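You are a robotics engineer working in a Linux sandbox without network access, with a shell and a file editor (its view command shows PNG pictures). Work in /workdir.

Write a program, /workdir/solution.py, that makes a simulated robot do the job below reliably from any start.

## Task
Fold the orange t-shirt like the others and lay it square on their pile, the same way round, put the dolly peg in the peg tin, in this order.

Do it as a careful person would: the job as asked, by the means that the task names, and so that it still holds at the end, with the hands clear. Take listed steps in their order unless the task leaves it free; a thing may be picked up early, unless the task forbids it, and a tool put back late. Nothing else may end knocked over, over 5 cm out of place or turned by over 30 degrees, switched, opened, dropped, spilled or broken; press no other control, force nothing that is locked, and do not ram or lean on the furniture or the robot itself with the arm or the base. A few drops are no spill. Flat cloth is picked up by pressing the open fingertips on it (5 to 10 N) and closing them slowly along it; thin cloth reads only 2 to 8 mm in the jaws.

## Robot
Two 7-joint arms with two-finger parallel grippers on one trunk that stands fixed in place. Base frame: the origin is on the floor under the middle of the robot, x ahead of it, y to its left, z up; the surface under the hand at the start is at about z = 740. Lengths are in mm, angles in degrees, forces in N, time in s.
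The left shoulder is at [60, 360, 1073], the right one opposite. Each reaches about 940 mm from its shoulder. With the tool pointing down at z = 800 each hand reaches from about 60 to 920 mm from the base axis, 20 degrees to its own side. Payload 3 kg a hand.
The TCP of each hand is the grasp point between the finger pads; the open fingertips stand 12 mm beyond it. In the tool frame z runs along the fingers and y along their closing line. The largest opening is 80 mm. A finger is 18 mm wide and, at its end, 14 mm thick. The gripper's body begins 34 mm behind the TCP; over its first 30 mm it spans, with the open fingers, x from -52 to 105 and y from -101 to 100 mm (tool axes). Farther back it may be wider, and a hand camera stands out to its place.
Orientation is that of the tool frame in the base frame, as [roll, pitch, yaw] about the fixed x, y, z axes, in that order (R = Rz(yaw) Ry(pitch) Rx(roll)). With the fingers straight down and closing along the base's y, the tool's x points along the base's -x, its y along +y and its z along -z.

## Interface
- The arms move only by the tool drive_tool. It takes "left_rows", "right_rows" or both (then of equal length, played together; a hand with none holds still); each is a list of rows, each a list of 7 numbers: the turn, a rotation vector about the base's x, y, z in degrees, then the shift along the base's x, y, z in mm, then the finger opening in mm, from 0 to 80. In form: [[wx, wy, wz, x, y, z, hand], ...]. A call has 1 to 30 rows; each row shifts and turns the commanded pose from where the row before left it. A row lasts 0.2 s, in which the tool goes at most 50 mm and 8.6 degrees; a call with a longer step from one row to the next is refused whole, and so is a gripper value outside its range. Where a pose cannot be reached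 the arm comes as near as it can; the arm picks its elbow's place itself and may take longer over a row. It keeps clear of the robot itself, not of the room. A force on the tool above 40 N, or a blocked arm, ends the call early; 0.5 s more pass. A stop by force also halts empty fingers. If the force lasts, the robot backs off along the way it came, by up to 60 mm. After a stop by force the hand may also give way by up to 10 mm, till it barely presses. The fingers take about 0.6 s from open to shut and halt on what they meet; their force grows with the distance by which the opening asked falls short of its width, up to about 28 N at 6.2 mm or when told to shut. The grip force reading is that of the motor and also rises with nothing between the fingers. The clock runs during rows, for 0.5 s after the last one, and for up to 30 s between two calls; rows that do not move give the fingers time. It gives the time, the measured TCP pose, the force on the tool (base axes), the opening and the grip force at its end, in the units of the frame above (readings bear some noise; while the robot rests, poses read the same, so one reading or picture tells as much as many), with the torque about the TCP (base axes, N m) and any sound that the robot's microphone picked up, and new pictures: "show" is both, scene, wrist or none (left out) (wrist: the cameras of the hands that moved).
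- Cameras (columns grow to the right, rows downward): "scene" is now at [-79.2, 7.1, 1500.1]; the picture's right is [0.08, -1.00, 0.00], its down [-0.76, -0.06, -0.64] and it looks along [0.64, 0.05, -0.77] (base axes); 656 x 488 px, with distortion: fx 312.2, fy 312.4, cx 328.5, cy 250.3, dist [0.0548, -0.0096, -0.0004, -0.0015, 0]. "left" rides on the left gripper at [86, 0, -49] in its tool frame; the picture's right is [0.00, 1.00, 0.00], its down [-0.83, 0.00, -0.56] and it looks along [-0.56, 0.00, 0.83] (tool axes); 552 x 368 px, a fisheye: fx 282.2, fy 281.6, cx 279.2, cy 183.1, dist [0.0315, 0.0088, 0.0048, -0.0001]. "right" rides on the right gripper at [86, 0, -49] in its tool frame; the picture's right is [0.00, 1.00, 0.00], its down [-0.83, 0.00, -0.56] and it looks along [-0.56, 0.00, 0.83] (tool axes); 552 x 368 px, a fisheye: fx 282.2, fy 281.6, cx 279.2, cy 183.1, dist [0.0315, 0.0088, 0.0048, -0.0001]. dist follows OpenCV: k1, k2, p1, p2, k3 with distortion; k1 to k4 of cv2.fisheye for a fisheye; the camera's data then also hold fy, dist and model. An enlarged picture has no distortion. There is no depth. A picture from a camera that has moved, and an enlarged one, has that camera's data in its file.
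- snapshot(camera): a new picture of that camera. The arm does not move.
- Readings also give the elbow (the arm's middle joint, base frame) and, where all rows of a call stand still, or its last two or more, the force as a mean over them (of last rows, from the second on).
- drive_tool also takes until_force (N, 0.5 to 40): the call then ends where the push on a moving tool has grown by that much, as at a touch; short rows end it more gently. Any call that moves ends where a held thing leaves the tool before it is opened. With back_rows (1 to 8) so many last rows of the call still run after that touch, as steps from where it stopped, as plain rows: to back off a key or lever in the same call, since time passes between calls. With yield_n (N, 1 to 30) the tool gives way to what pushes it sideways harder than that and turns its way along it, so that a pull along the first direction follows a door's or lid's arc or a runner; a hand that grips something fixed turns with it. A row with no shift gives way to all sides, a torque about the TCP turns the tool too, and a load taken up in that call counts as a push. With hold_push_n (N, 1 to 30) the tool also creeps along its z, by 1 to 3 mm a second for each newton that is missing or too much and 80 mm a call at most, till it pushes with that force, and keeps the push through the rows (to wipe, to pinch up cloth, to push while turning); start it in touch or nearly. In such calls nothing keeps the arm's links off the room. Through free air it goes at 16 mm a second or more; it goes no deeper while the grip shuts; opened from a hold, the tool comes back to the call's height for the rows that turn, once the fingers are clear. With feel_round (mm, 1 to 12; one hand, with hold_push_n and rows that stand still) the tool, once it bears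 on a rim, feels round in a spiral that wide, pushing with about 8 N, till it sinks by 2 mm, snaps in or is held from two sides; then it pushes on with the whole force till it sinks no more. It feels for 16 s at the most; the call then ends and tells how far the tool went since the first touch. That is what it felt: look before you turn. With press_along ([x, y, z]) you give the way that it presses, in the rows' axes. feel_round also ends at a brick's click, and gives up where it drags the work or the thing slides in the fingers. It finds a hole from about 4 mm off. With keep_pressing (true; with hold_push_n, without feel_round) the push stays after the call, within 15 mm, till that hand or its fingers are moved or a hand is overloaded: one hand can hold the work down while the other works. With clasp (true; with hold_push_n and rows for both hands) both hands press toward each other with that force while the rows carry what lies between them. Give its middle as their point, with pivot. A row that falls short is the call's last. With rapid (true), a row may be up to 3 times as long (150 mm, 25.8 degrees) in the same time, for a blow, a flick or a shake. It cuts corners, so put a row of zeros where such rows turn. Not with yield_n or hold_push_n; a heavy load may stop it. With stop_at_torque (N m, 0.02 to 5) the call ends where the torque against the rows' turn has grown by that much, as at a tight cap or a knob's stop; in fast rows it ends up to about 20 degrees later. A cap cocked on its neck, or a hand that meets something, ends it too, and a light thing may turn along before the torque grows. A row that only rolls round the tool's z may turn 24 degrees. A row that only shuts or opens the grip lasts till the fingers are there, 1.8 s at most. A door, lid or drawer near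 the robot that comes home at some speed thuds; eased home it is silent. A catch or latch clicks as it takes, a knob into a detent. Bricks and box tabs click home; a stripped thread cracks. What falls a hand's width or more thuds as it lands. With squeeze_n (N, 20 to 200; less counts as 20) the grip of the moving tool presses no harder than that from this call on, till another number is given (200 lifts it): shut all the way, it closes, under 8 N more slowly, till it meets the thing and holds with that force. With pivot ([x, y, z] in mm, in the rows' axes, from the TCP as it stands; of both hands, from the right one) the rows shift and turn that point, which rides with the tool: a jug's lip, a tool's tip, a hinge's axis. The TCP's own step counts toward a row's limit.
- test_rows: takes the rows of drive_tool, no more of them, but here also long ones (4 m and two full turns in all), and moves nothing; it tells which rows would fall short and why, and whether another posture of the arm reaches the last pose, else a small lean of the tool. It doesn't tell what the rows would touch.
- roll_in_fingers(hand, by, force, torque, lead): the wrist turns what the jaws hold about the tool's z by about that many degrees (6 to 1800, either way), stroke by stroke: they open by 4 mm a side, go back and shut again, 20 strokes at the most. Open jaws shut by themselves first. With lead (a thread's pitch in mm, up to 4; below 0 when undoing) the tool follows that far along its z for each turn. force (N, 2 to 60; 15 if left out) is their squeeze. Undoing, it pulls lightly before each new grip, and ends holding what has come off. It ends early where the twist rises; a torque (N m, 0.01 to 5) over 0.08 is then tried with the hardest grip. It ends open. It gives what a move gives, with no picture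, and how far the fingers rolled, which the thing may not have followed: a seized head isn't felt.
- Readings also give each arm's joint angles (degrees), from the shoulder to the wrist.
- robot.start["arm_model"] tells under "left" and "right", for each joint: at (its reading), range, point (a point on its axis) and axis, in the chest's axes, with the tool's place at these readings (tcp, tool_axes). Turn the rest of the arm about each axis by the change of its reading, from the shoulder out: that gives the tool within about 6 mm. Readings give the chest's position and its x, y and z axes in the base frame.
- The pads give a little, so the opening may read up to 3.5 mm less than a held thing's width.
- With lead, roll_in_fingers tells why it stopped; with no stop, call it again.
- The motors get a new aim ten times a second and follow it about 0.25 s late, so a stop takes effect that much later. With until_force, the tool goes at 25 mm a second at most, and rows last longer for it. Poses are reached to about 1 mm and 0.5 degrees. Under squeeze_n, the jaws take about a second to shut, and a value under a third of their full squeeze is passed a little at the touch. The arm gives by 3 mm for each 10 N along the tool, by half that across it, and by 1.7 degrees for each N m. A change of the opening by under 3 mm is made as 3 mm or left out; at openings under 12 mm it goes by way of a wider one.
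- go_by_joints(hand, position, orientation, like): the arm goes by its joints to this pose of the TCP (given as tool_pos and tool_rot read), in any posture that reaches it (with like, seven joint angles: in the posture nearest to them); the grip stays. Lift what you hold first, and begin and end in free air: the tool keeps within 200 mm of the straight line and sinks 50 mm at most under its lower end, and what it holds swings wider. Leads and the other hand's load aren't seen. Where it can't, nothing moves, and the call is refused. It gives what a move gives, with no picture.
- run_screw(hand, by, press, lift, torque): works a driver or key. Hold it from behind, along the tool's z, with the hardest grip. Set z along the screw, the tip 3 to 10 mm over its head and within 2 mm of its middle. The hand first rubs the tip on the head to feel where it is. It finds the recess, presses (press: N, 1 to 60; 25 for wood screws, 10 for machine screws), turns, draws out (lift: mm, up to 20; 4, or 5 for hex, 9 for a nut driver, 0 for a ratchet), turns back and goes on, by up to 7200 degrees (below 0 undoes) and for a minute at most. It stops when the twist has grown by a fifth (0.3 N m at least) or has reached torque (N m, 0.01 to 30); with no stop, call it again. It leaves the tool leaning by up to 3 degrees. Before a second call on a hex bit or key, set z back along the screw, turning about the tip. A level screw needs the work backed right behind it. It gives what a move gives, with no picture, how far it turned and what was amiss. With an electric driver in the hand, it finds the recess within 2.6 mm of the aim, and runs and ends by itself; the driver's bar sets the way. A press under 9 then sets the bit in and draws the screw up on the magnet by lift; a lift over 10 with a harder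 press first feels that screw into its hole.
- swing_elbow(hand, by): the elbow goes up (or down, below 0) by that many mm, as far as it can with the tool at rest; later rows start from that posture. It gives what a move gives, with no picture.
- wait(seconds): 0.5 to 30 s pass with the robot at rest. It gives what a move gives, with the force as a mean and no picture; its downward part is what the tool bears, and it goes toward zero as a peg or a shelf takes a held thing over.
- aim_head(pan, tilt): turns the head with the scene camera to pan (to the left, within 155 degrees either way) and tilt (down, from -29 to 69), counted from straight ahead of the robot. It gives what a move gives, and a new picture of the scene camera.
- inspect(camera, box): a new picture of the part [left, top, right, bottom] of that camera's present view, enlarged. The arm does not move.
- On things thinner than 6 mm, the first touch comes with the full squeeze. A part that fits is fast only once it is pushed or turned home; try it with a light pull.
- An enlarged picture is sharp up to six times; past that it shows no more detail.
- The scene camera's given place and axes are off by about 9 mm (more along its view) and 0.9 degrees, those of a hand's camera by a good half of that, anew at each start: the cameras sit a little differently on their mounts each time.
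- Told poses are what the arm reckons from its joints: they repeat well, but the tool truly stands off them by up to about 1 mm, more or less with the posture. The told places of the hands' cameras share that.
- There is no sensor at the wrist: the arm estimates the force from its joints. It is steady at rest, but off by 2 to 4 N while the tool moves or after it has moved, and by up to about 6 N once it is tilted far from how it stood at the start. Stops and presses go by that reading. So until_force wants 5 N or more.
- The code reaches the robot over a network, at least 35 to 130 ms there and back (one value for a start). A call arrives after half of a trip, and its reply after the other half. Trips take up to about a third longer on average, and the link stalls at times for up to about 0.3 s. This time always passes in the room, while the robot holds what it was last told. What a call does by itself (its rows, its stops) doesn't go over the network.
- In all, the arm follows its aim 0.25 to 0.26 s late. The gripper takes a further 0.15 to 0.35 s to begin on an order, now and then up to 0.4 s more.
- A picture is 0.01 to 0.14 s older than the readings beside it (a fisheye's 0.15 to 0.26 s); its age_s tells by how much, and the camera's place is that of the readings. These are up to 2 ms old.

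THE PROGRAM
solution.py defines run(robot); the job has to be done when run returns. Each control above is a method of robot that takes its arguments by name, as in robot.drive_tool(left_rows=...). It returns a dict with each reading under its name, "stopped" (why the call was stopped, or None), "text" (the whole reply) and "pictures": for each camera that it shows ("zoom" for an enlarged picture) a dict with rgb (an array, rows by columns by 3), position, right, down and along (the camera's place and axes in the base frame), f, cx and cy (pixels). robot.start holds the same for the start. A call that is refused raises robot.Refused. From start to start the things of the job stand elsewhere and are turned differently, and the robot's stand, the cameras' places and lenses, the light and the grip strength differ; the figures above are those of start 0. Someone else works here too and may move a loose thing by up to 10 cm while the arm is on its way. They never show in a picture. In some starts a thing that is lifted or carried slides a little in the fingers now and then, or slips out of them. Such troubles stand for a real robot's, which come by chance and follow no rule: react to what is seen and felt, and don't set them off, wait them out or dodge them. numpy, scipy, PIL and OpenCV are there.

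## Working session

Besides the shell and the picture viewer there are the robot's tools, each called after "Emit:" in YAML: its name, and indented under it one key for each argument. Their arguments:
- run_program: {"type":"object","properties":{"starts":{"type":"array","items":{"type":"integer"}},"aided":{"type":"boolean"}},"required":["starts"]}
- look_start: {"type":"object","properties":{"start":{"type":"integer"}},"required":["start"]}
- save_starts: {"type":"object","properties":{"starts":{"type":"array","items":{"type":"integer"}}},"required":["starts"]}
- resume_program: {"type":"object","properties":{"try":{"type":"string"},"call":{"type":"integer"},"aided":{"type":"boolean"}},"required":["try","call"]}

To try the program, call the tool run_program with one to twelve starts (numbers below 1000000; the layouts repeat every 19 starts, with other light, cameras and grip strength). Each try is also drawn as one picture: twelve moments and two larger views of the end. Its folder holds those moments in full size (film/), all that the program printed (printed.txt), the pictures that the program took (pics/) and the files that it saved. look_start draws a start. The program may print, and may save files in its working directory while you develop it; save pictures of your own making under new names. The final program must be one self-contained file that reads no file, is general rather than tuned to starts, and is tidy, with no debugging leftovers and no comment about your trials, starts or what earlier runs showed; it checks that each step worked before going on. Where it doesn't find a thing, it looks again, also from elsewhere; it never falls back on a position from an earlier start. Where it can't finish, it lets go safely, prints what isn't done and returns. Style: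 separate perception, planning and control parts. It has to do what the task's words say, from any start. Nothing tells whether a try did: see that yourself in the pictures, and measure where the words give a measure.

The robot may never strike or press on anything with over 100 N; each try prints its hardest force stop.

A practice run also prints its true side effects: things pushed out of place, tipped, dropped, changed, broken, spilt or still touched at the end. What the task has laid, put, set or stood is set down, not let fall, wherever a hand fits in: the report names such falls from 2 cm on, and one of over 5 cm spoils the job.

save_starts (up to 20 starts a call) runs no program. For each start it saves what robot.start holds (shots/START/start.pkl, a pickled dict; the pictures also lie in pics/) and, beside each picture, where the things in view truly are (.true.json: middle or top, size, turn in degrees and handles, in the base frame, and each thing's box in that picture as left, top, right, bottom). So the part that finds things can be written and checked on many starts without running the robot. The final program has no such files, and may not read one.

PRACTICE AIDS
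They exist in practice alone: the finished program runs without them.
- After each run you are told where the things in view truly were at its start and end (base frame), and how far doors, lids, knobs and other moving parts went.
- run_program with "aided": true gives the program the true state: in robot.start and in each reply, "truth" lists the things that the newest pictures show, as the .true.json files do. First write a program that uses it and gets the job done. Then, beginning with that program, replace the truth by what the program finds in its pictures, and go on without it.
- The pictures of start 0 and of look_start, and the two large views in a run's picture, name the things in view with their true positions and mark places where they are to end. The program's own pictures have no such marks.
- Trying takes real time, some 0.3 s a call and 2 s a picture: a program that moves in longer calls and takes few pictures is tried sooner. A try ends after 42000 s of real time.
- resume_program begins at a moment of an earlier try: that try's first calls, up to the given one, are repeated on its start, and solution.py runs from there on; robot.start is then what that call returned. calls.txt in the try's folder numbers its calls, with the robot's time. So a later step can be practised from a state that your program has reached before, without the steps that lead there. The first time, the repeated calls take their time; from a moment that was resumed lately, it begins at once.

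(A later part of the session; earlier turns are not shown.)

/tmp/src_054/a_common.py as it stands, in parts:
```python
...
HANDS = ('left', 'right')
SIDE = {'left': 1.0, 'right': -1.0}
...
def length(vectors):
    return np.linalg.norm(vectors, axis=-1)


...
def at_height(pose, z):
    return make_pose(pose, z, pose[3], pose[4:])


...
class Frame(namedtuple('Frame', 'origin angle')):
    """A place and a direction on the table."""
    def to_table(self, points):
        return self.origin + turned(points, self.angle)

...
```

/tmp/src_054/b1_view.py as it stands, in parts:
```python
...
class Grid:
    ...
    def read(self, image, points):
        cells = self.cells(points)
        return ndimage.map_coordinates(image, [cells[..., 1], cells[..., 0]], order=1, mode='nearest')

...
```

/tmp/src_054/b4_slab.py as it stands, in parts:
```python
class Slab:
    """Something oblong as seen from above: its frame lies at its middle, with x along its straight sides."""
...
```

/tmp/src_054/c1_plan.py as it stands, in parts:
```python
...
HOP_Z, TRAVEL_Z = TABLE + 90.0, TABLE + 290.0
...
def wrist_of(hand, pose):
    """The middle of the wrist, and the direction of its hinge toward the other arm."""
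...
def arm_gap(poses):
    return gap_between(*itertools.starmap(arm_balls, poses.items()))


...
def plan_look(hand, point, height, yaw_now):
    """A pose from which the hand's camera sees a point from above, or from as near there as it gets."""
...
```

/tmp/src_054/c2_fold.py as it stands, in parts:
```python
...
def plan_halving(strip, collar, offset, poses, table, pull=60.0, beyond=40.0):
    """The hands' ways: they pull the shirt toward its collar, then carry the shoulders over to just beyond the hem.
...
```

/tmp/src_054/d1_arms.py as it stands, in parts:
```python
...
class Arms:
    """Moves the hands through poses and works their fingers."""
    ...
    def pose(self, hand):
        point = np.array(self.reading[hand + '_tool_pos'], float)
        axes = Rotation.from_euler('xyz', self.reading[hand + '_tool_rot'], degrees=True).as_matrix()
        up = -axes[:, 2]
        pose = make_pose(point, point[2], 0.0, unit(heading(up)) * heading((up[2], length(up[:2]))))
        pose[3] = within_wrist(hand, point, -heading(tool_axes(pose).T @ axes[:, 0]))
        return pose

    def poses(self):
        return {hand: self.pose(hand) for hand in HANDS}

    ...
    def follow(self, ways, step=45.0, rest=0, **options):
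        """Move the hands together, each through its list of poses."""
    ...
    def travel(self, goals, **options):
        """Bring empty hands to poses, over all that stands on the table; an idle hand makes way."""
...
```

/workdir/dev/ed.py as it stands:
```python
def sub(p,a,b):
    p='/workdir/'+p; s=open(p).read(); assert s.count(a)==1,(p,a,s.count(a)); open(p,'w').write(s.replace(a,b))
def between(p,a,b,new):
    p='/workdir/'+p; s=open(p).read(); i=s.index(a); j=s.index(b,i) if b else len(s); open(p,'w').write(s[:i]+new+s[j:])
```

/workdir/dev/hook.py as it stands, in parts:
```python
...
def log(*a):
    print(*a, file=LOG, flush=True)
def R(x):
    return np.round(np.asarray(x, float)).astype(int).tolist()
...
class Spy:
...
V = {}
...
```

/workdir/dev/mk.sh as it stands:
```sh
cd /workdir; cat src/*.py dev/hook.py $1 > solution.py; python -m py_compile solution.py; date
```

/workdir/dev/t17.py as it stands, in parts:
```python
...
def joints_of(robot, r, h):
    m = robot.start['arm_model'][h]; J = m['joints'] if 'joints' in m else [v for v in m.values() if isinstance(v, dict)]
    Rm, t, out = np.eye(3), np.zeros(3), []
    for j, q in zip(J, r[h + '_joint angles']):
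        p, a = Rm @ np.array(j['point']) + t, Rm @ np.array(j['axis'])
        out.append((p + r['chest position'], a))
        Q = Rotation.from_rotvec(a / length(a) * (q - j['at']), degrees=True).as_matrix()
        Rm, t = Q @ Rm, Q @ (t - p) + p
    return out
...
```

Emit:
run_program:
  starts: [329]
  aided: true

```text
start 329: the program crashed; ended at 17 s after 7 calls; force stops 0; side effects: none; picture: runs/055_start329/film.png
truly, at the start (base frame, mm): orange t-shirt middle [565.0, 412.0, 770.0], its own corners (two of the hem, then the upper outer ends) [[535.0, 426.0, 746.0], [527.0, 402.0, 746.0], [585.0, 324.0, 745.0], [468.0, 479.0, 745.0]], the middle of its top edge [577.0, 459.0, 745.0], 25% lying open; dolly peg middle [760.0, 419.0, 748.0], turned 105.0 degrees; peg tin top [856.0, -358.0, 744.0], turned -79.0 degrees; yellow two-by-two brick middle [464.0, 720.0, 752.0], turned 86.0 degrees; blue two-by-four brick middle [464.0, 646.0, 752.0], turned -91.0 degrees; yellow two-by-two brick middle [466.0, 569.0, 752.0], turned 94.0 degrees; yellow two-by-two brick middle [526.0, 721.0, 752.0], turned -92.0 degrees; black two-by-two brick middle [582.0, 723.0, 752.0], turned 94.0 degrees; clear blue two-by-two brick middle [586.0, 664.0, 752.0], turned -94.0 degrees; grey base plate middle [551.0, 877.0, 745.0], turned 90.0 degrees; blue two-by-two brick middle [583.0, 601.0, 752.0], turned 87.0 degrees
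truly, at the end (base frame, mm): orange t-shirt middle [565.0, 412.0, 770.0], its own corners (two of the hem, then the upper outer ends) [[535.0, 426.0, 746.0], [527.0, 402.0, 746.0], [585.0, 324.0, 745.0], [468.0, 479.0, 745.0]], the middle of its top edge [577.0, 459.0, 745.0], 25% lying open; dolly peg middle [760.0, 419.0, 748.0], turned 105.0 degrees; peg tin top [856.0, -358.0, 744.0], turned -79.0 degrees; folded red t-shirt middle [551.0, -397.0, 750.0], turned -90.0 degrees; folded green t-shirt middle [540.0, -402.0, 771.0], turned -88.0 degrees; shallow laundry basket middle [553.0, 399.0, 765.0], turned -85.0 degrees
Traceback (most recent call last):
  File "solution.py", line 1994, in run
    arms.pinch({h: Pinch(np.array(p, float), 18 * unit(3), 44., 0) for h, p in zip(HANDS, (l, r_))}, thickness=3)
    ~~~~~~~~~~^^^^^^^^^^^^^^^^^^^^^^^^^^^^^^^^^^^^^^^^^^^^^^^^^^^^^^^^^^^^^^^^^^^^^^^^^^^^^^^^^^^^^^^^^^^^^^^^^^^
  File "solution.py", line 1883, in pinch
    _pinch(self, pinches, **k)
    ~~~~~~^^^^^^^^^^^^^^^^^^^^
  File "solution.py", line 1290, in pinch
    self.travel({hand: at_height(pinch.pose, pinch.pose[2] + 50 + thickness) for hand, pinch in pinches.items()})
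    ~~~~~~~~~~~^^^^^^^^^^^^^^^^^^^^^^^^^^^^^^^^^^^^^^^^^^^^^^^^^^^^^^^^^^^^^^^^^^^^^^^^^^^^^^^^^^^^^^^^^^^^^^^^^^
  File "solution.py", line 1279, in travel
    self.follow({hand: [eased(hand, at_height(goal, max(goal[2], z))) for z in (HOP_Z, 0)]
    ~~~~~~~~~~~^^^^^^^^^^^^^^^^^^^^^^^^^^^^^^^^^^^^^^^^^^^^^^^^^^^^^^^^^^^^^^^^^^^^^^^^^^^
  File "solution.py", line 1832, in follow
    _follow(self, ways, **o)
    ~~~~~~~^^^^^^^^^^^^^^^^^
  File "solution.py", line 1231, in follow
    self.drive({hand: steps[hand] + [[0.0] * 6 + [self.jaws[hand]]] * rest for hand in ways}, **options)
    ~~~~~~~~~~^^^^^^^^^^^^^^^^^^^^^^^^^^^^^^^^^^^^^^^^^^^^^^^^^^^^^^^^^^^^^^^^^^^^^^^^^^^^^^^^^^^^^^^^^^
  File "solution.py", line 1987, in d
    if len(steps) == 2: show('')
                        ~~~~^^^^
  File "solution.py", line 1982, in show
    log('     ', tag, h[0], R(r[h + '_joint angles']), 'model', R(posture(h, arms.pose(h))[0]), 'elbow', R(r[h + '_elbow']), R(posture(h, arms.pose(h))[1]), 'wrist', R(J[h][5][0]), R(100 * J[h][5][1]), R(wrist_of(h, arms.pose(h))[0]), R(100 * wrist_of(h, arms.pose(h))[1]))
                                                                                                                                                                        ~~~~^^^
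IndexError: list index out of range
```

```bash
cd /workdir; head -1 runs/055_start329/log.txt | cut -c1-2500
```

```text
{'left': {'at': [-56.3, -18.01, -3.17, 146.69, -1.23, 51.27, -58.67], 'range': [[-164.0, 164.0], [-99.0, 99.0], [-164.0, 164.0], [6.0, 174.0], [-164.0, 164.0], [-33.0, 179.0], [-209.0, 119.0]], 'point': [[60.0, 360.0, 0.0], [60.0, 360.0, 0.0], [5.8, 278.7, 300.5], [45.5, 346.4, 326.0], [227.3, 647.0, 150.3], [227.3, 647.0, 150.3], [273.3, 722.1, 43.3]], 'axis': [[0.0, 0.0, -1.0], [-0.8319, 0.5549, 0.0], [0.1715, 0.2572, -0.951], [-0.8599, 0.5102, -0.0171], [-0.4075, -0.6657, 0.6252], [-0.853, 0.5218, -0.0003], [-0.0006, -0.0003, 1.0]], 'slides': [False, False, False, False, False, False, False], 'tcp': [273.3, 722.1, -56.7], 'tool_axes': [[-1.0, 0.0022, -0.0006], [0.0022, 1.0, 0.0003], [0.0006, 0.0003, -1.0]]}, 'right': {'at': [34.58, 0.52, 4.74, 118.71, -0.05, 60.76, 39.3], 'range': [[-164.0, 164.0], [-99.0, 99.0], [-164.0, 164.0], [6.0, 174.0], [-164.0, 164.0], [-33.0, 179.0], [-209.0, 119.0]], 'point': [[60.0, -360.0, 0.0], [60.0, -360.0, 0.0], [62.4, -358.4, 316.0], [126.2, -306.1, 315.2], [416.6, -68.2, 199.7], [416.6, -68.2, 199.7], [484.6, -12.4, 92.7]], 'axis': [[0.0, 0.0, 1.0], [-0.5675, 0.8234, 0.0], [0.0075, 0.0052, 1.0], [-0.6336, 0.7737, 0.0008], [0.6749, 0.5532, -0.4884], [-0.634, 0.7734, -0.0001], [0.0001, 0.0, -1.0]], 'slides': [False, False, False, False, False, False, False], 'tcp': [484.6, -12.4, -7.3], 'tool_axes': [[-1.0, -0.0008, -0.0001], [-0.0008, 1.0, 0.0], [0.0001, 0.0, -1.0]]}}
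```

```bash
cd /workdir; cat > /tmp/edit.py <<'E'
exec(open('dev/ed.py').read())
sub('dev/t17.py',"J = m['joints'] if 'joints' in m else [v for v in m.values() if isinstance(v, dict)]","J = [dict(at=a, point=p, axis=x) for a, p, x in zip(m['at'], m['point'], m['axis'])]")
E
python /tmp/edit.py; sh dev/mk.sh dev/t17.py
```

```text
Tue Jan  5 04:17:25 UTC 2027
```

Emit:
run_program:
  starts: [329]
  aided: true

```text
start 329: the program ran to its end; ended at 98 s after 40 calls; force stops 1, the hardest at 48 N; side effects: none; picture: runs/056_start329/film.png
truly, at the start (base frame, mm): orange t-shirt middle [565.0, 412.0, 770.0], its own corners (two of the hem, then the upper outer ends) [[535.0, 426.0, 746.0], [527.0, 402.0, 746.0], [585.0, 324.0, 745.0], [468.0, 479.0, 745.0]], the middle of its top edge [577.0, 459.0, 745.0], 25% lying open; dolly peg middle [760.0, 419.0, 748.0], turned 105.0 degrees; peg tin top [856.0, -358.0, 744.0], turned -79.0 degrees; yellow two-by-two brick middle [464.0, 720.0, 752.0], turned 86.0 degrees; blue two-by-four brick middle [464.0, 646.0, 752.0], turned -91.0 degrees; yellow two-by-two brick middle [466.0, 569.0, 752.0], turned 94.0 degrees; yellow two-by-two brick middle [526.0, 721.0, 752.0], turned -92.0 degrees; black two-by-two brick middle [582.0, 723.0, 752.0], turned 94.0 degrees; clear blue two-by-two brick middle [586.0, 664.0, 752.0], turned -94.0 degrees; grey base plate middle [551.0, 877.0, 745.0], turned 90.0 degrees; blue two-by-two brick middle [583.0, 601.0, 752.0], turned 87.0 degrees
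truly, at the end (base frame, mm): orange t-shirt middle [565.0, 412.0, 770.0], its own corners (two of the hem, then the upper outer ends) [[535.0, 426.0, 746.0], [527.0, 402.0, 746.0], [585.0, 324.0, 745.0], [468.0, 479.0, 745.0]], the middle of its top edge [577.0, 459.0, 745.0], 25% lying open; dolly peg middle [760.0, 419.0, 748.0], turned 105.0 degrees; peg tin top [856.0, -358.0, 744.0], turned -79.0 degrees; shallow laundry basket middle [553.0, 399.0, 765.0], turned -85.0 degrees; folded red t-shirt middle [551.0, -397.0, 750.0], turned -90.0 degrees; folded green t-shirt middle [540.0, -402.0, 771.0], turned -88.0 degrees
```

```bash
cd /workdir; tail -n +2 runs/056_start329/log.txt | cut -c1-260
```

```text
CASE [438, 48, 752, -86, -5, 15] [448, -73, 752, 94, -3, -15]
t=1/1 travel.rise.d l[273, 722, 1030, 0, 0, 0] f[-1, 0, 0] w50.0 g0 
t=6/4 travel.d r[680, -51, 1180, -60, 12, -21] f[0, 2, 0] w50.0 g0 
t=17/10 pinch.travel.d l[438, 48, 805, -86, -5, 15] f[-2, -2, 0] w44.0 g0 r[448, -73, 805, 94, -3, -15] f[0, 3, -1] w44.0 g0 
       l [16, 22, 24, 145, 17, 1, -66] model [37, 21, 0, 146, 0, 1, -50] elbow [233, 278, 1337] [211, 248, 1340] wrist [339, 130, 989] [35, 91, -21] [348, 147, 986] [-55, -82, 17]
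       r [38, 20, 2, 142, 54, 11, -106] model [33, 20, 0, 146, 0, 3, -61] elbow [202, -243, 1342] [215, -260, 1342] wrist [350, -108, 1004] [19, 94, 26] [360, -167, 989] [-49, 85, 20]
      gap 52
t=19/12 pinch.pinch.d l[438, 48, 760, -86, -5, 15] f[-1, -2, 0] w44.0 g0 r[448, -73, 761, 94, -3, -15] f[1, 0, -1] w44.0 g0 
       l [16, 31, 22, 143, 16, -5, -67] model [37, 29, 0, 144, 0, -6, -49] elbow [269, 266, 1306] [240, 226, 1310] wrist [338, 129, 945] [33, 92, -22] [347, 146, 941] [-53, -83, 18]
       r [34, 28, 8, 138, 63, 6, -116] model [33, 28, 0, 144, 0, -2, -61] elbow [236, -228, 1314] [245, -240, 1314] wrist [356, -94, 965] [37, 89, 26] [360, -165, 946] [-47, 86, 21]
      gap 53
t=22/13 pinch.pinch.d l[455, 46, 755, -86, -5, 15] f[-2, 0, 4] w0.0 g27 r[468, -71, 755, 94, -3, -15] f[-2, -1, 3] w0.0 g30 
       l [17, 32, 21, 140, 14, -4, -67] model [36, 31, 0, 141, 0, -4, -50] elbow [276, 265, 1299] [249, 225, 1303] wrist [354, 127, 939] [33, 92, -22] [362, 143, 936] [-52, -84, 18]
       r [34, 30, 6, 134, 60, 8, -114] model [32, 30, 0, 140, 0, -1, -62] elbow [244, -224, 1305] [255, -239, 1305] wrist [376, -95, 959] [33, 91, 26] [380, -162, 941] [-45, 87, 21]
      gap 50
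CASE [438, 48, 752, -86, -5, 18] [448, -73, 752, 94, -3, -18]
t=24/16 travel.rise.d l[457, 67, 1029, -86, -5, 15] f[0, 0, 0] w50.0 g0 r[470, -90, 1029, 94, -3, -15] f[1, 2, 0] w50.0 g0 
       l [5, -13, 29, 142, 26, 39, -70] model [32, -11, 0, 143, 0, 36, -54] elbow [55, 320, 1397] [76, 350, 1399] wrist [355, 144, 1214] [29, 93, -23] [367, 169, 1208] [-57, -80, 17]
       r [41, -11, -10, 141, 14, 41, -73] model [28, -11, 0, 141, 0, 40, -66] elbow [84, -359, 1399] [79, -350, 1399] wrist [378, -173, 1216] [-36, 90, 22] [385, -187, 1213] [-52, 83, 19]
      gap 89
t=32/20 travel.d r[679, -50, 1180, -60, 12, -21] f[2, 0, -1] w50.0 g0 
t=43/26 pinch.travel.d l[438, 47, 805, -86, -5, 18] f[-2, 0, 0] w44.0 g0 r[448, -73, 805, 94, -3, -18] f[-1, 1, 1] w44.0 g0 
       l [8, 24, 32, 146, 23, -1, -74] model [36, 21, 0, 147, 0, -2, -50] elbow [244, 291, 1334] [214, 249, 1338] wrist [336, 129, 988] [23, 93, -28] [346, 153, 981] [-52, -82, 22]
       r [43, 20, -2, 140, 67, 13, -118] model [32, 20, 0, 147, 0, 0, -62] elbow [197, -236, 1342] [218, -261, 1341] wrist [354, -102, 1008] [39, 87, 31] [357, -174, 985] [-46, 85, 25]
      gap 59
t=45/27 pinch.pinch.d l[439, 49, 761, -86, -5, 18] f[-1, 0, 1] w44.0 g0 r[449, -73, 761, 94, -3, -18] f[-1, -1, 2] w44.0 g0 
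       l [10, 32, 29, 143, 21, -7, -74] model [36, 29, 0, 144, 0, -8, -50] elbow [280, 282, 1302] [243, 227, 1309] wrist [336, 128, 944] [21, 93, -29] [346, 152, 938] [-50, -84, 23]
       r [41, 28, 1, 136, 78, 11, -129] model [32, 28, 0, 144, 0, -5, -62] elbow [226, -215, 1314] [248, -242, 1313] wrist [365, -88, 969] [56, 78, 28] [359, -171, 943] [-43, 86, 25]
      gap 60
t=48/29 pinch.pinch.d l[457, 48, 755, -86, -5, 18] f[0, -1, 0] w0.0 g30 r[466, -70, 755, 94, -3, -18] f[-4, 0, 7] w0.0 g30 
       l [11, 34, 26, 140, 20, -5, -75] model [35, 31, 0, 141, 0, -6, -51] elbow [287, 280, 1294] [252, 227, 1301] wrist [354, 126, 939] [21, 94, -28] [363, 150, 932] [-48, -85, 23]
       r [41, 30, 0, 133, 74, 12, -127] model [31, 30, 0, 141, 0, -3, -63] elbow [235, -211, 1305] [257, -240, 1304] wrist [382, -88, 963] [53, 80, 28] [377, -167, 937] [-42, 87, 26]
      gap 56
CASE [442, 65, 752, -89, -4, 18] [431, -35, 752, 91, -4, -18]
t=51/31 travel.rise.d l[457, 57, 1030, -86, -5, 18] f[-1, 0, 0] w49.6 g0 r[468, -80, 1028, 94, -3, -18] f[1, 0, 0] w50.0 g0 
       l [-1, -13, 36, 141, 32, 39, -74] model [32, -11, 0, 143, 0, 34, -54] elbow [53, 312, 1396] [78, 349, 1399] wrist [353, 138, 1212] [22, 93, -28] [367, 168, 1204] [-58, -79, 20]
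       r [45, -11, -14, 141, 18, 39, -75] model [28, -10, 0, 142, 0, 38, -66] elbow [87, -360, 1398] [81, -349, 1399] wrist [375, -170, 1213] [-33, 90, 27] [384, -187, 1208] [-53, 81, 24]
      gap 76
t=58/35 travel.d r[679, -50, 1180, -60, 12, -21] f[0, 0, -2] w50.0 g0 
t=69/42 pinch.travel.d l[442, 65, 805, -89, -4, 18] f[-1, -1, 0] w43.7 g0 r[431, -35, 804, 91, -4, -18] f[0, 1, 0] w44.0 g0 
       l [-3, 25, 36, 148, 4, -1, -64] model [33, 20, 0, 148, 0, -1, -55] elbow [255, 321, 1332] [216, 257, 1341] wrist [349, 165, 984] [43, 87, -26] [351, 168, 983] [-48, -84, 25]
       r [44, 21, 2, 139, 68, 9, -110] model [38, 21, 0, 146, 0, -2, -53] elbow [195, -224, 1338] [212, -243, 1337] wrist [332, -70, 1003] [32, 89, 32] [343, -143, 981] [-55, 81, 22]
      gap 38
t=72/43 pinch.pinch.d l[442, 65, 760, -89, -4, 18] f[-1, -1, 0] w43.7 g0 r[431, -35, 761, 91, -4, -17] f[0, -1, 0] w44.0 g0 
       l [5, 32, 26, 145, -3, -6, -60] model [34, 29, 0, 145, 0, -7, -55] elbow [287, 304, 1301] [246, 235, 1311] wrist [351, 170, 938] [50, 83, -23] [350, 166, 939] [-46, -85, 24]
       r [40, 29, 7, 134, 76, 6, -120] model [38, 29, 0, 143, 0, -6, -53] elbow [225, -206, 1309] [238, -222, 1309] wrist [340, -55, 966] [48, 83, 29] [343, -140, 939] [-53, 82, 22]
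      gap 38
t=74/45 pinch.pinch.d l[449, 64, 756, -89, -4, 18] f[0, -1, 0] w17.4 g2 r[438, -32, 755, 91, -3, -17] f[1, -1, 1] w9.6 g0 stopped in row 9 (left hand): the force on the tool passed its limit at 48 N (the readings are from after the 
       l [5, 33, 26, 143, -3, -5, -60] model [33, 30, 0, 143, 0, -6, -56] elbow [291, 303, 1297] [250, 235, 1307] wrist [360, 168, 935] [50, 84, -23] [358, 164, 936] [-45, -86, 24]
       r [41, 30, 6, 133, 74, 7, -118] model [37, 31, 0, 141, 0, -5, -53] elbow [229, -203, 1304] [244, -219, 1303] wrist [348, -55, 960] [45, 85, 29] [352, -136, 935] [-52, 82, 23]
      gap 34
SETBACK stopped in row 9 (left hand): the force on the tool passed its limit at 48 N (the readings are from after the stop); the commanded pose is now the measured one
CASE [479, 101, 752, -95, -4, 0] [451, -52, 752, 85, -5, -12]
t=76/47 travel.rise.d l[454, 84, 1030, -89, -4, 18] f[0, 0, 0] w49.6 g0 r[437, -52, 1031, 91, -3, -17] f[2, 1, 1] w49.6 g0 
       l [-29, -26, 59, 141, 48, 51, -90] model [29, -13, 0, 145, 0, 37, -60] elbow [7, 250, 1376] [67, 356, 1400] wrist [353, 143, 1222] [-2, 95, -30] [367, 190, 1208] [-54, -81, 22]
       r [48, -13, -11, 144, 16, 37, -65] model [34, -13, 0, 144, 0, 36, -57] elbow [76, -365, 1399] [69, -354, 1399] wrist [346, -149, 1212] [-44, 86, 24] [355, -164, 1208] [-61, 77, 20]
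      gap 74
t=84/51 travel.d r[679, -51, 1181, -60, 12, -21] f[1, -1, 0] w49.6 g0 
t=93/56 pinch.travel.d l[478, 100, 805, -95, -4, 0] f[-2, 0, 1] w43.7 g0 r[451, -52, 805, 85, -5, -12] f[0, 0, 2] w43.7 g0 
       l [30, 20, 2, 140, -8, 16, -56] model [33, 20, 0, 140, 0, 16, -63] elbow [221, 266, 1341] [217, 260, 1341] wrist [396, 157, 1007] [63, 78, 4] [390, 149, 1006] [-54, -84, -3]
       r [37, 21, 4, 142, 33, 7, -76] model [36, 21, 0, 144, 0, 4, -49] elbow [207, -240, 1339] [213, -249, 1339] wrist [346, -105, 997] [-15, 97, 19] [361, -141, 991] [-56, 82, 12]
      gap 57
t=96/58 pinch.pinch.d l[480, 101, 762, -95, -4, 0] f[0, -1, -2] w43.7 g0 r[451, -52, 761, 85, -5, -12] f[1, 0, 1] w43.7 g0 
       l [33, 28, -2, 138, -8, 11, -56] model [32, 28, 0, 138, 0, 11, -62] elbow [245, 243, 1315] [245, 242, 1315] wrist [398, 156, 964] [63, 78, 5] [393, 148, 963] [-55, -84, -4]
       r [30, 29, 12, 139, 36, 1, -82] model [36, 29, 0, 141, 0, -1, -49] elbow [245, -232, 1310] [241, -228, 1311] wrist [347, -100, 954] [-7, 98, 21] [361, -141, 946] [-55, 83, 13]
      gap 56
t=98/60 pinch.pinch.d l[497, 102, 753, -95, -4, 0] f[-4, -2, 7] w0.0 g30 r[468, -49, 755, 85, -5, -12] f[-5, -1, 6] w0.0 g30 
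       l [31, 30, -1, 135, -8, 12, -57] model [31, 30, 0, 135, 0, 11, -64] elbow [258, 243, 1305] [257, 240, 1305] wrist [414, 155, 955] [61, 79, 4] [409, 148, 955] [-53, -85, -4]
       r [31, 31, 10, 136, 35, 2, -81] model [35, 31, 0, 138, 0, 0, -50] elbow [254, -229, 1301] [251, -226, 1302] wrist [363, -98, 948] [-8, 98, 20] [377, -137, 940] [-53, 84, 13]
      gap 50
```

```bash
cd /workdir; cat > dev/t18.py <<'E'
# shoulder pinch and halving without cloth: effect of the asked posture
def joints_of(robot, r, h):
    m = robot.start['arm_model'][h]
    Rm, t, out = np.eye(3), np.zeros(3), []
    for at, point, axis, q in zip(m['at'], m['point'], m['axis'], r[h + '_joint angles']):
        p, a = Rm @ np.array(point) + t, Rm @ np.array(axis)
        out.append((p + r['chest position'], a))
        Q = Rotation.from_rotvec(a / length(a) * (q - at), degrees=True).as_matrix()
        Rm, t = Q @ Rm, Q @ (t - p) + p
    return out
class Free:
    def overreach(self, p): return -100
    def clearance(self, p, tall=False): return np.full(len(p), 500.)
def run(robot):
    global posture
    arms = Arms(Spy(robot))
    def show(tag):
        r = arms.reading; J = {h: joints_of(robot, r, h) for h in HANDS}
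        log('   ##', tag, *['%s%s in %d' % (h[0], R(r[h + '_joint angles']), -SIDE[h] * (J[h][5][0] - wrist_of(h, arms.pose(h))[0])[1]) for h in HANDS], 'wrists', R(length(J['left'][5][0] - J['right'][5][0])), 'gap', R(arm_gap(arms.poses())))
    _posture = posture
    def posture(hand, pose):
        a, e = _posture(hand, pose)
        return list(np.add(a, V['bias'] * np.array([-1, 0, 1, 0, 0, 0, 0]))), e
    for l, r_ in (([442, 65, 752, -89, -4, 18], [431, -35, 752, 91, -4, -18]), ([345, -220, 752, -75, -7, 12], [375, -335, 752, 105, 0, -15])):
      for bias in (0, 20, 35, 50):
        log('## CASE', bias, l, r_)
        try:
            arms.jaws = dict.fromkeys(HANDS, 44.); V['bias'] = 0
            G = {h: np.array(p, float) for h, p in zip(HANDS, (l, r_))}
            F = Frame((G['left'] + G['right'])[:2] / 2, l[3] + 90)
            arms.travel({'right': plan_look('right', F.to_table((210, 0)), 520, 30)})
            V['bias'] = bias
            arms.travel({h: at_height(p, TRAVEL_Z) + (0, 20 * SIDE[h], 0, 0, 0, 0) for h, p in G.items()}); show('high ')
            arms.travel({h: at_height(p, 805) for h, p in G.items()}); show('over ')
            arms.follow({h: [at_height(p, 763)] for h, p in G.items()}, step=6, until_force=12); show('low  ')
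            strip = Slab(F.to_table(np.concatenate([np.linspace(a, b, 200) for a, b in (((-20, 85), (410, 85)), ((410, 85), (410, -85)), ((410, -85), (-20, -85)), ((-20, -85), (-20, 85)))])), F.angle)
            W = plan_halving(strip, F.origin, 13, arms.poses(), Free())
            for k in range(7):
                arms.follow({h: [W[h][k]] for h in HANDS}); show('way %d' % k)
        except Setback as e: log('## SETBACK', e)
E
sh dev/mk.sh dev/t18.py
```

```text
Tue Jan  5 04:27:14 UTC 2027
```

Emit:
run_program:
  starts: [327]
  aided: true

```text
start 327: the program ran to its end; ended at 260 s after 127 calls; force stops 0; side effects: none; picture: runs/057_start327/film.png
truly, at the start (base frame, mm): orange t-shirt middle [424.0, 53.0, 770.0], its own corners (two of the hem, then the upper outer ends) [[396.0, 70.0, 746.0], [385.0, 47.0, 746.0], [434.0, -36.0, 745.0], [335.0, 131.0, 745.0]], the middle of its top edge [441.0, 99.0, 745.0], 25% lying open; dolly peg middle [650.0, -79.0, 748.0], turned -1.0 degrees; peg tin top [698.0, -648.0, 744.0], turned -93.0 degrees; shallow laundry basket middle [411.0, 41.0, 765.0], turned -91.0 degrees; yellow two-by-two brick middle [316.0, 220.0, 752.0], turned 94.0 degrees; blue two-by-two brick middle [433.0, 251.0, 752.0], turned 87.0 degrees; folded green t-shirt middle [401.0, -739.0, 771.0], turned -87.0 degrees; peg tin middle [698.0, -648.0, 755.0], turned -93.0 degrees; folded red t-shirt middle [412.0, -734.0, 750.0], turned -89.0 degrees; blue two-by-four brick middle [314.0, 296.0, 752.0], turned -91.0 degrees; clear blue two-by-two brick middle [436.0, 314.0, 752.0], turned -94.0 degrees
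truly, at the end (base frame, mm): orange t-shirt middle [375.0, 52.0, 765.0], its own corners (two of the hem, then the upper outer ends) [[345.0, 71.0, 746.0], [356.0, 37.0, 746.0], [431.0, -45.0, 745.0], [303.0, 133.0, 745.0]], the middle of its top edge [387.0, 88.0, 746.0], 24% lying open; dolly peg middle [650.0, -79.0, 748.0], turned -1.0 degrees; peg tin top [698.0, -648.0, 744.0], turned -93.0 degrees; shallow laundry basket middle [411.0, 41.0, 765.0], turned -91.0 degrees; candle middle [1070.0, -114.0, 786.0], turned 90.0 degrees; long spindle middle [1090.0, -166.0, 835.0], turned 90.0 degrees; leaflet middle [937.0, -525.0, 873.0], turned 90.0 degrees; candle middle [1120.0, -114.0, 786.0], turned 90.0 degrees; peg tin middle [698.0, -648.0, 755.0], turned -93.0 degrees; turned pillar middle [1160.0, -166.0, 819.0], turned 90.0 degrees
```

```bash
cd /workdir; grep "##\|SHORT\|REFUSED" runs/057_start327/log.txt | cut -c1-170
```

```text
## CASE 0 [442, 65, 752, -89, -4, 18] [431, -35, 752, 91, -4, -18]
   ## high  l[44, -16, -11, 146, 17, 37, -68] in 15 r[46, -14, -9, 145, 16, 36, -66] in 14 wrists 333 gap 80
   ## over  l[-2, 24, 35, 148, 3, 0, -63] in 2 r[44, 21, 2, 139, 67, 9, -110] in 71 wrists 238 gap 38
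   ## low   l[0, 26, 33, 147, 2, -2, -63] in 2 r[43, 23, 4, 138, 69, 9, -112] in 74 wrists 234 gap 38
   ## way 0 l[-17, 31, 49, 154, 1, -4, -65] in 1 r[38, 21, 14, 141, 101, 8, -140] in 103 wrists 241 gap 52
   ## way 1 l[-26, 27, 56, 152, 1, 4, -64] in 1 r[36, 16, 12, 143, 77, 12, -120] in 78 wrists 266 gap 54
   ## way 2 l[-34, 25, 62, 142, 1, 17, -66] in 0 r[35, 13, 3, 136, 51, 22, -100] in 50 wrists 287 gap 52
   ## way 3 l[-23, 28, 49, 121, -7, 33, -62] in -6 r[37, 22, -8, 114, 30, 39, -84] in 27 wrists 277 gap 38
   ## way 4 l[-12, 44, 39, 98, -15, 40, -62] in -11 r[30, 43, -7, 85, 29, 49, -84] in 21 wrists 274 gap 38
   ## way 5 l[-5, 62, 33, 74, -17, 44, -66] in -11 r[25, 66, -5, 54, 28, 54, -83] in 14 wrists 275 gap 29
   ## way 6 l[-2, 69, 32, 64, -17, 47, -68] in -10 r[24, 69, -3, 55, 30, 43, -88] in 16 wrists 274 gap 29
## CASE 20 [442, 65, 752, -89, -4, 18] [431, -35, 752, 91, -4, -18]
   ## high  l[30, -16, 3, 146, 22, 38, -72] in 22 r[34, -14, 4, 145, 21, 37, -69] in 20 wrists 320 gap 79
   ## over  l[-1, 24, 35, 148, 6, -1, -66] in 6 r[33, 22, 13, 140, 60, 6, -106] in 66 wrists 239 gap 39
   ## low   l[-1, 24, 35, 148, 6, -1, -66] in 7 r[33, 22, 14, 140, 60, 6, -106] in 65 wrists 239 gap 38
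   ## way 0 l[-16, 31, 49, 154, 6, -4, -68] in 5 r[19, 24, 32, 140, 100, 2, -144] in 106 wrists 234 gap 52
   ## way 1 l[-25, 26, 56, 152, 6, 4, -68] in 5 r[19, 17, 29, 144, 72, 8, -117] in 74 wrists 264 gap 52
   ## way 2 l[-32, 24, 61, 142, 5, 17, -69] in 5 r[21, 14, 17, 137, 46, 20, -96] in 45 wrists 288 gap 52
   ## way 3 l[-20, 27, 47, 121, -5, 33, -64] in -4 r[23, 22, 7, 114, 22, 37, -79] in 20 wrists 282 gap 39
   ## way 4 l[-11, 44, 37, 98, -12, 38, -64] in -9 r[22, 43, 4, 86, 20, 46, -80] in 14 wrists 278 gap 36
   ## way 5 l[-3, 62, 32, 72, -15, 45, -68] in -10 r[20, 66, 4, 55, 18, 52, -80] in 9 wrists 277 gap 27
   ## way 6 l[-1, 68, 30, 64, -15, 46, -69] in -9 r[19, 70, 5, 52, 19, 45, -82] in 9 wrists 279 gap 29
## CASE 35 [442, 65, 752, -89, -4, 18] [431, -35, 752, 91, -4, -18]
   ## high  l[16, -16, 17, 146, 29, 39, -77] in 27 r[24, -14, 13, 145, 25, 37, -72] in 23 wrists 313 gap 80
   ## over  l[-2, 25, 35, 148, 5, 0, -65] in 5 r[22, 22, 22, 142, 45, 3, -94] in 50 wrists 255 gap 38
   ## low   l[4, 31, 29, 145, 4, -5, -65] in 4 r[16, 31, 28, 140, 47, -4, -99] in 54 wrists 249 gap 39
   ## way 0 l[-17, 31, 48, 154, 2, -4, -65] in 1 r[-8, 34, 55, 150, 48, -13, -102] in 56 wrists 288 gap 55
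   ## way 1 l[-26, 27, 56, 152, 1, 4, -65] in 1 r[-6, 23, 51, 148, 48, -1, -99] in 52 wrists 292 gap 53
   ## way 2 l[-34, 25, 62, 142, 1, 17, -66] in 1 r[1, 16, 36, 138, 34, 17, -88] in 33 wrists 303 gap 52
   ## way 3 l[-22, 27, 49, 121, -7, 33, -62] in -6 r[8, 24, 22, 115, 13, 36, -73] in 11 wrists 294 gap 40
   ## way 4 l[-12, 44, 38, 98, -14, 39, -62] in -11 r[10, 44, 18, 87, 6, 45, -72] in 5 wrists 289 gap 36
   ## way 5 l[-5, 62, 33, 72, -17, 45, -67] in -11 r[13, 67, 16, 54, 4, 52, -74] in 2 wrists 287 gap 29
   ## way 6 l[-2, 68, 32, 65, -17, 45, -68] in -10 r[12, 69, 17, 57, 5, 40, -78] in 2 wrists 289 gap 31
## CASE 50 [442, 65, 752, -89, -4, 18] [431, -35, 752, 91, -4, -18]
   ## high  l[6, -17, 28, 145, 32, 41, -79] in 31 r[15, -15, 22, 144, 28, 39, -74] in 26 wrists 303 gap 78
   ## over  l[1, 24, 35, 147, 17, 0, -74] in 18 r[16, 23, 28, 144, 37, 1, -88] in 40 wrists 253 gap 38
   ## low   l[4, 29, 32, 146, 16, -4, -74] in 17 r[15, 29, 28, 142, 36, -3, -89] in 40 wrists 251 gap 38
   ## way 0 l[-16, 30, 51, 154, 15, -4, -75] in 15 r[-7, 32, 52, 152, 36, -13, -90] in 41 wrists 288 gap 53
   ## way 1 l[-23, 25, 56, 151, 15, 5, -75] in 14 r[-9, 24, 52, 150, 35, -2, -89] in 37 wrists 292 gap 54
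   ## way 2 l[-28, 21, 58, 141, 14, 17, -75] in 13 r[-7, 18, 43, 139, 28, 15, -84] in 27 wrists 298 gap 53
   ## way 3 l[-16, 24, 43, 121, 0, 33, -66] in 0 r[3, 24, 28, 116, 8, 35, -70] in 8 wrists 289 gap 38
   ## way 4 l[-8, 42, 34, 98, -8, 39, -66] in -7 r[7, 45, 23, 86, 2, 45, -70] in 1 wrists 290 gap 38
   ## way 5 l[-2, 60, 28, 73, -11, 44, -69] in -8 r[11, 68, 20, 54, -1, 52, -73] in 0 wrists 285 gap 28
   ## way 6 l[0, 67, 28, 65, -11, 45, -71] in -7 r[10, 70, 21, 57, 0, 40, -75] in 0 wrists 288 gap 30
## CASE 0 [345, -220, 752, -75, -7, 12] [375, -335, 752, 105, 0, -15]
   ## high  l[63, 10, 0, 117, -1, 39, -11] in 0 r[-2, -40, -5, 162, 14, 60, -117] in 16 wrists 312 gap 79
   ## over  l[64, 36, -1, 115, -2, 15, -9] in 0 r[15, 4, -9, 164, 49, 21, -146] in 45 wrists 239 gap 27
   ## low   l[64, 42, -1, 113, -2, 12, -9] in -1 r[12, 15, -2, 159, 78, 15, -171] in 62 wrists 222 gap 24
   ## way 0 l[65, 38, 4, 118, 0, 6, -7] in 0 r[13, 5, -14, 166, 36, 32, -140] in 33 wrists 285 gap 61
   ## way 1 l[61, 33, 6, 119, 0, 10, -10] in 0 r[13, -2, -14, 166, 30, 34, -134] in 29 wrists 284 gap 59
   ## way 2 l[50, 28, 10, 117, 2, 18, -19] in 1 r[14, -7, -12, 159, 29, 35, -127] in 29 wrists 280 gap 58
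   ## way 3 l[40, 29, 11, 106, 3, 31, -29] in 2 r[15, 3, -10, 140, 22, 42, -117] in 24 wrists 266 gap 51
   ## way 4 l[36, 42, 7, 89, 3, 40, -36] in 1 r[16, 22, -8, 118, 23, 43, -114] in 22 wrists 243 gap 40
   ## way 5 l[32, 57, 7, 71, 3, 43, -42] in 1 r[14, 41, -6, 97, 22, 45, -112] in 19 wrists 240 gap 35
   ## way 6 l[31, 64, 7, 64, 3, 44, -43] in 1 r[13, 48, -5, 92, 22, 44, -111] in 19 wrists 237 gap 30
## CASE 20 [345, -220, 752, -75, -7, 12] [375, -335, 752, 105, 0, -15]
   ## high  l[47, 10, 16, 116, -6, 40, -8] in -2 r[-12, -40, 5, 161, 21, 62, -123] in 25 wrists 305 gap 79
   ## over  l[54, 36, 8, 115, -19, 16, 3] in -7 r[0, 4, 6, 164, 47, 20, -145] in 44 wrists 245 gap 27
   ## low   l[55, 42, 7, 112, -20, 13, 4] in -6 r[-4, 15, 13, 159, 73, 12, -168] in 60 wrists 226 gap 25
   ## way 0 l[57, 39, 9, 118, -19, 7, 7] in -6 r[-2, 5, 0, 166, 33, 31, -138] in 31 wrists 287 gap 60
   ## way 1 l[50, 34, 14, 119, -18, 11, 2] in -6 r[-1, -2, 0, 166, 31, 34, -134] in 29 wrists 287 gap 59
   ## way 2 l[37, 29, 22, 117, -13, 18, -9] in -6 r[1, -6, 2, 159, 32, 36, -130] in 32 wrists 287 gap 59
   ## way 3 l[31, 31, 21, 104, -9, 37, -20] in -4 r[2, 3, 4, 140, 18, 41, -112] in 19 wrists 257 gap 35
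   ## way 4 l[26, 43, 19, 89, -9, 40, -30] in -5 r[3, 22, 5, 119, 15, 42, -109] in 15 wrists 258 gap 42
   ## way 5 l[24, 58, 17, 71, -10, 43, -36] in -6 r[5, 41, 5, 98, 13, 43, -106] in 12 wrists 253 gap 35
   ## way 6 l[24, 65, 17, 64, -10, 44, -38] in -5 r[5, 48, 5, 92, 12, 42, -106] in 10 wrists 254 gap 32
## CASE 35 [345, -220, 752, -75, -7, 12] [375, -335, 752, 105, 0, -15]
   ## high  l[38, 11, 26, 117, -9, 40, -6] in -3 r[-23, -41, 16, 161, 28, 65, -129] in 32 wrists 299 gap 79
   ## over  l[49, 37, 14, 114, -26, 18, 8] in -7 r[-17, 4, 22, 165, 44, 19, -143] in 42 wrists 246 gap 28
   ## low   l[51, 43, 11, 111, -28, 14, 10] in -7 r[-22, 17, 30, 161, 66, 7, -163] in 58 wrists 226 gap 23
   ## way 0 l[54, 39, 12, 117, -28, 8, 14] in -6 r[-17, 4, 15, 167, 31, 30, -136] in 29 wrists 287 gap 59
   ## way 1 l[47, 34, 17, 118, -26, 12, 9] in -7 r[-16, -2, 16, 166, 32, 35, -134] in 30 wrists 288 gap 60
   ## way 2 l[32, 31, 26, 116, -19, 20, -4] in -8 r[-14, -6, 17, 158, 34, 37, -131] in 33 wrists 283 gap 56
   ## way 3 l[23, 32, 29, 106, -15, 33, -17] in -9 r[-13, 3, 18, 140, 21, 42, -115] in 21 wrists 278 gap 51
   ## way 4 l[21, 44, 25, 89, -16, 40, -25] in -9 r[-8, 23, 16, 119, 9, 40, -104] in 9 wrists 266 gap 40
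   ## way 5 l[20, 60, 23, 71, -16, 44, -33] in -9 r[-3, 41, 14, 99, 4, 42, -100] in 3 wrists 266 gap 34
   ## way 6 l[22, 67, 22, 63, -17, 44, -34] in -8 r[-2, 49, 13, 92, 3, 42, -100] in 2 wrists 259 gap 29
## CASE 50 [345, -220, 752, -75, -7, 12] [375, -335, 752, 105, 0, -15]
   ## high  l[26, 12, 39, 116, -13, 40, -3] in -4 r[-30, -42, 22, 160, 32, 67, -133] in 38 wrists 296 gap 79
   ## over  l[42, 39, 20, 113, -37, 20, 15] in -9 r[-26, 4, 31, 165, 43, 19, -142] in 41 wrists 249 gap 28
   ## low   l[45, 44, 17, 110, -39, 17, 17] in -8 r[-31, 18, 37, 162, 57, 5, -158] in 52 wrists 231 gap 23
   ## way 0 l[48, 40, 17, 116, -40, 10, 22] in -5 r[-23, 5, 20, 166, 28, 31, -135] in 26 wrists 290 gap 61
   ## way 1 l[39, 36, 24, 117, -36, 14, 15] in -8 r[-22, -2, 22, 166, 33, 34, -136] in 31 wrists 286 gap 59
   ## way 2 l[26, 33, 33, 116, -28, 21, 2] in -11 r[-20, -7, 23, 158, 35, 37, -132] in 34 wrists 286 gap 57
   ## way 3 l[16, 35, 36, 105, -22, 34, -12] in -12 r[-19, 3, 24, 140, 20, 42, -116] in 21 wrists 282 gap 52
   ## way 4 l[16, 47, 32, 88, -24, 42, -21] in -13 r[-14, 24, 23, 118, 4, 41, -101] in 3 wrists 272 gap 36
   ## way 5 l[17, 62, 29, 70, -24, 45, -30] in -12 r[-8, 42, 19, 99, -1, 42, -98] in 0 wrists 274 gap 35
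   ## way 6 l[18, 68, 28, 64, -24, 44, -32] in -12 r[-6, 49, 18, 92, -2, 42, -97] in -1 wrists 271 gap 33
```

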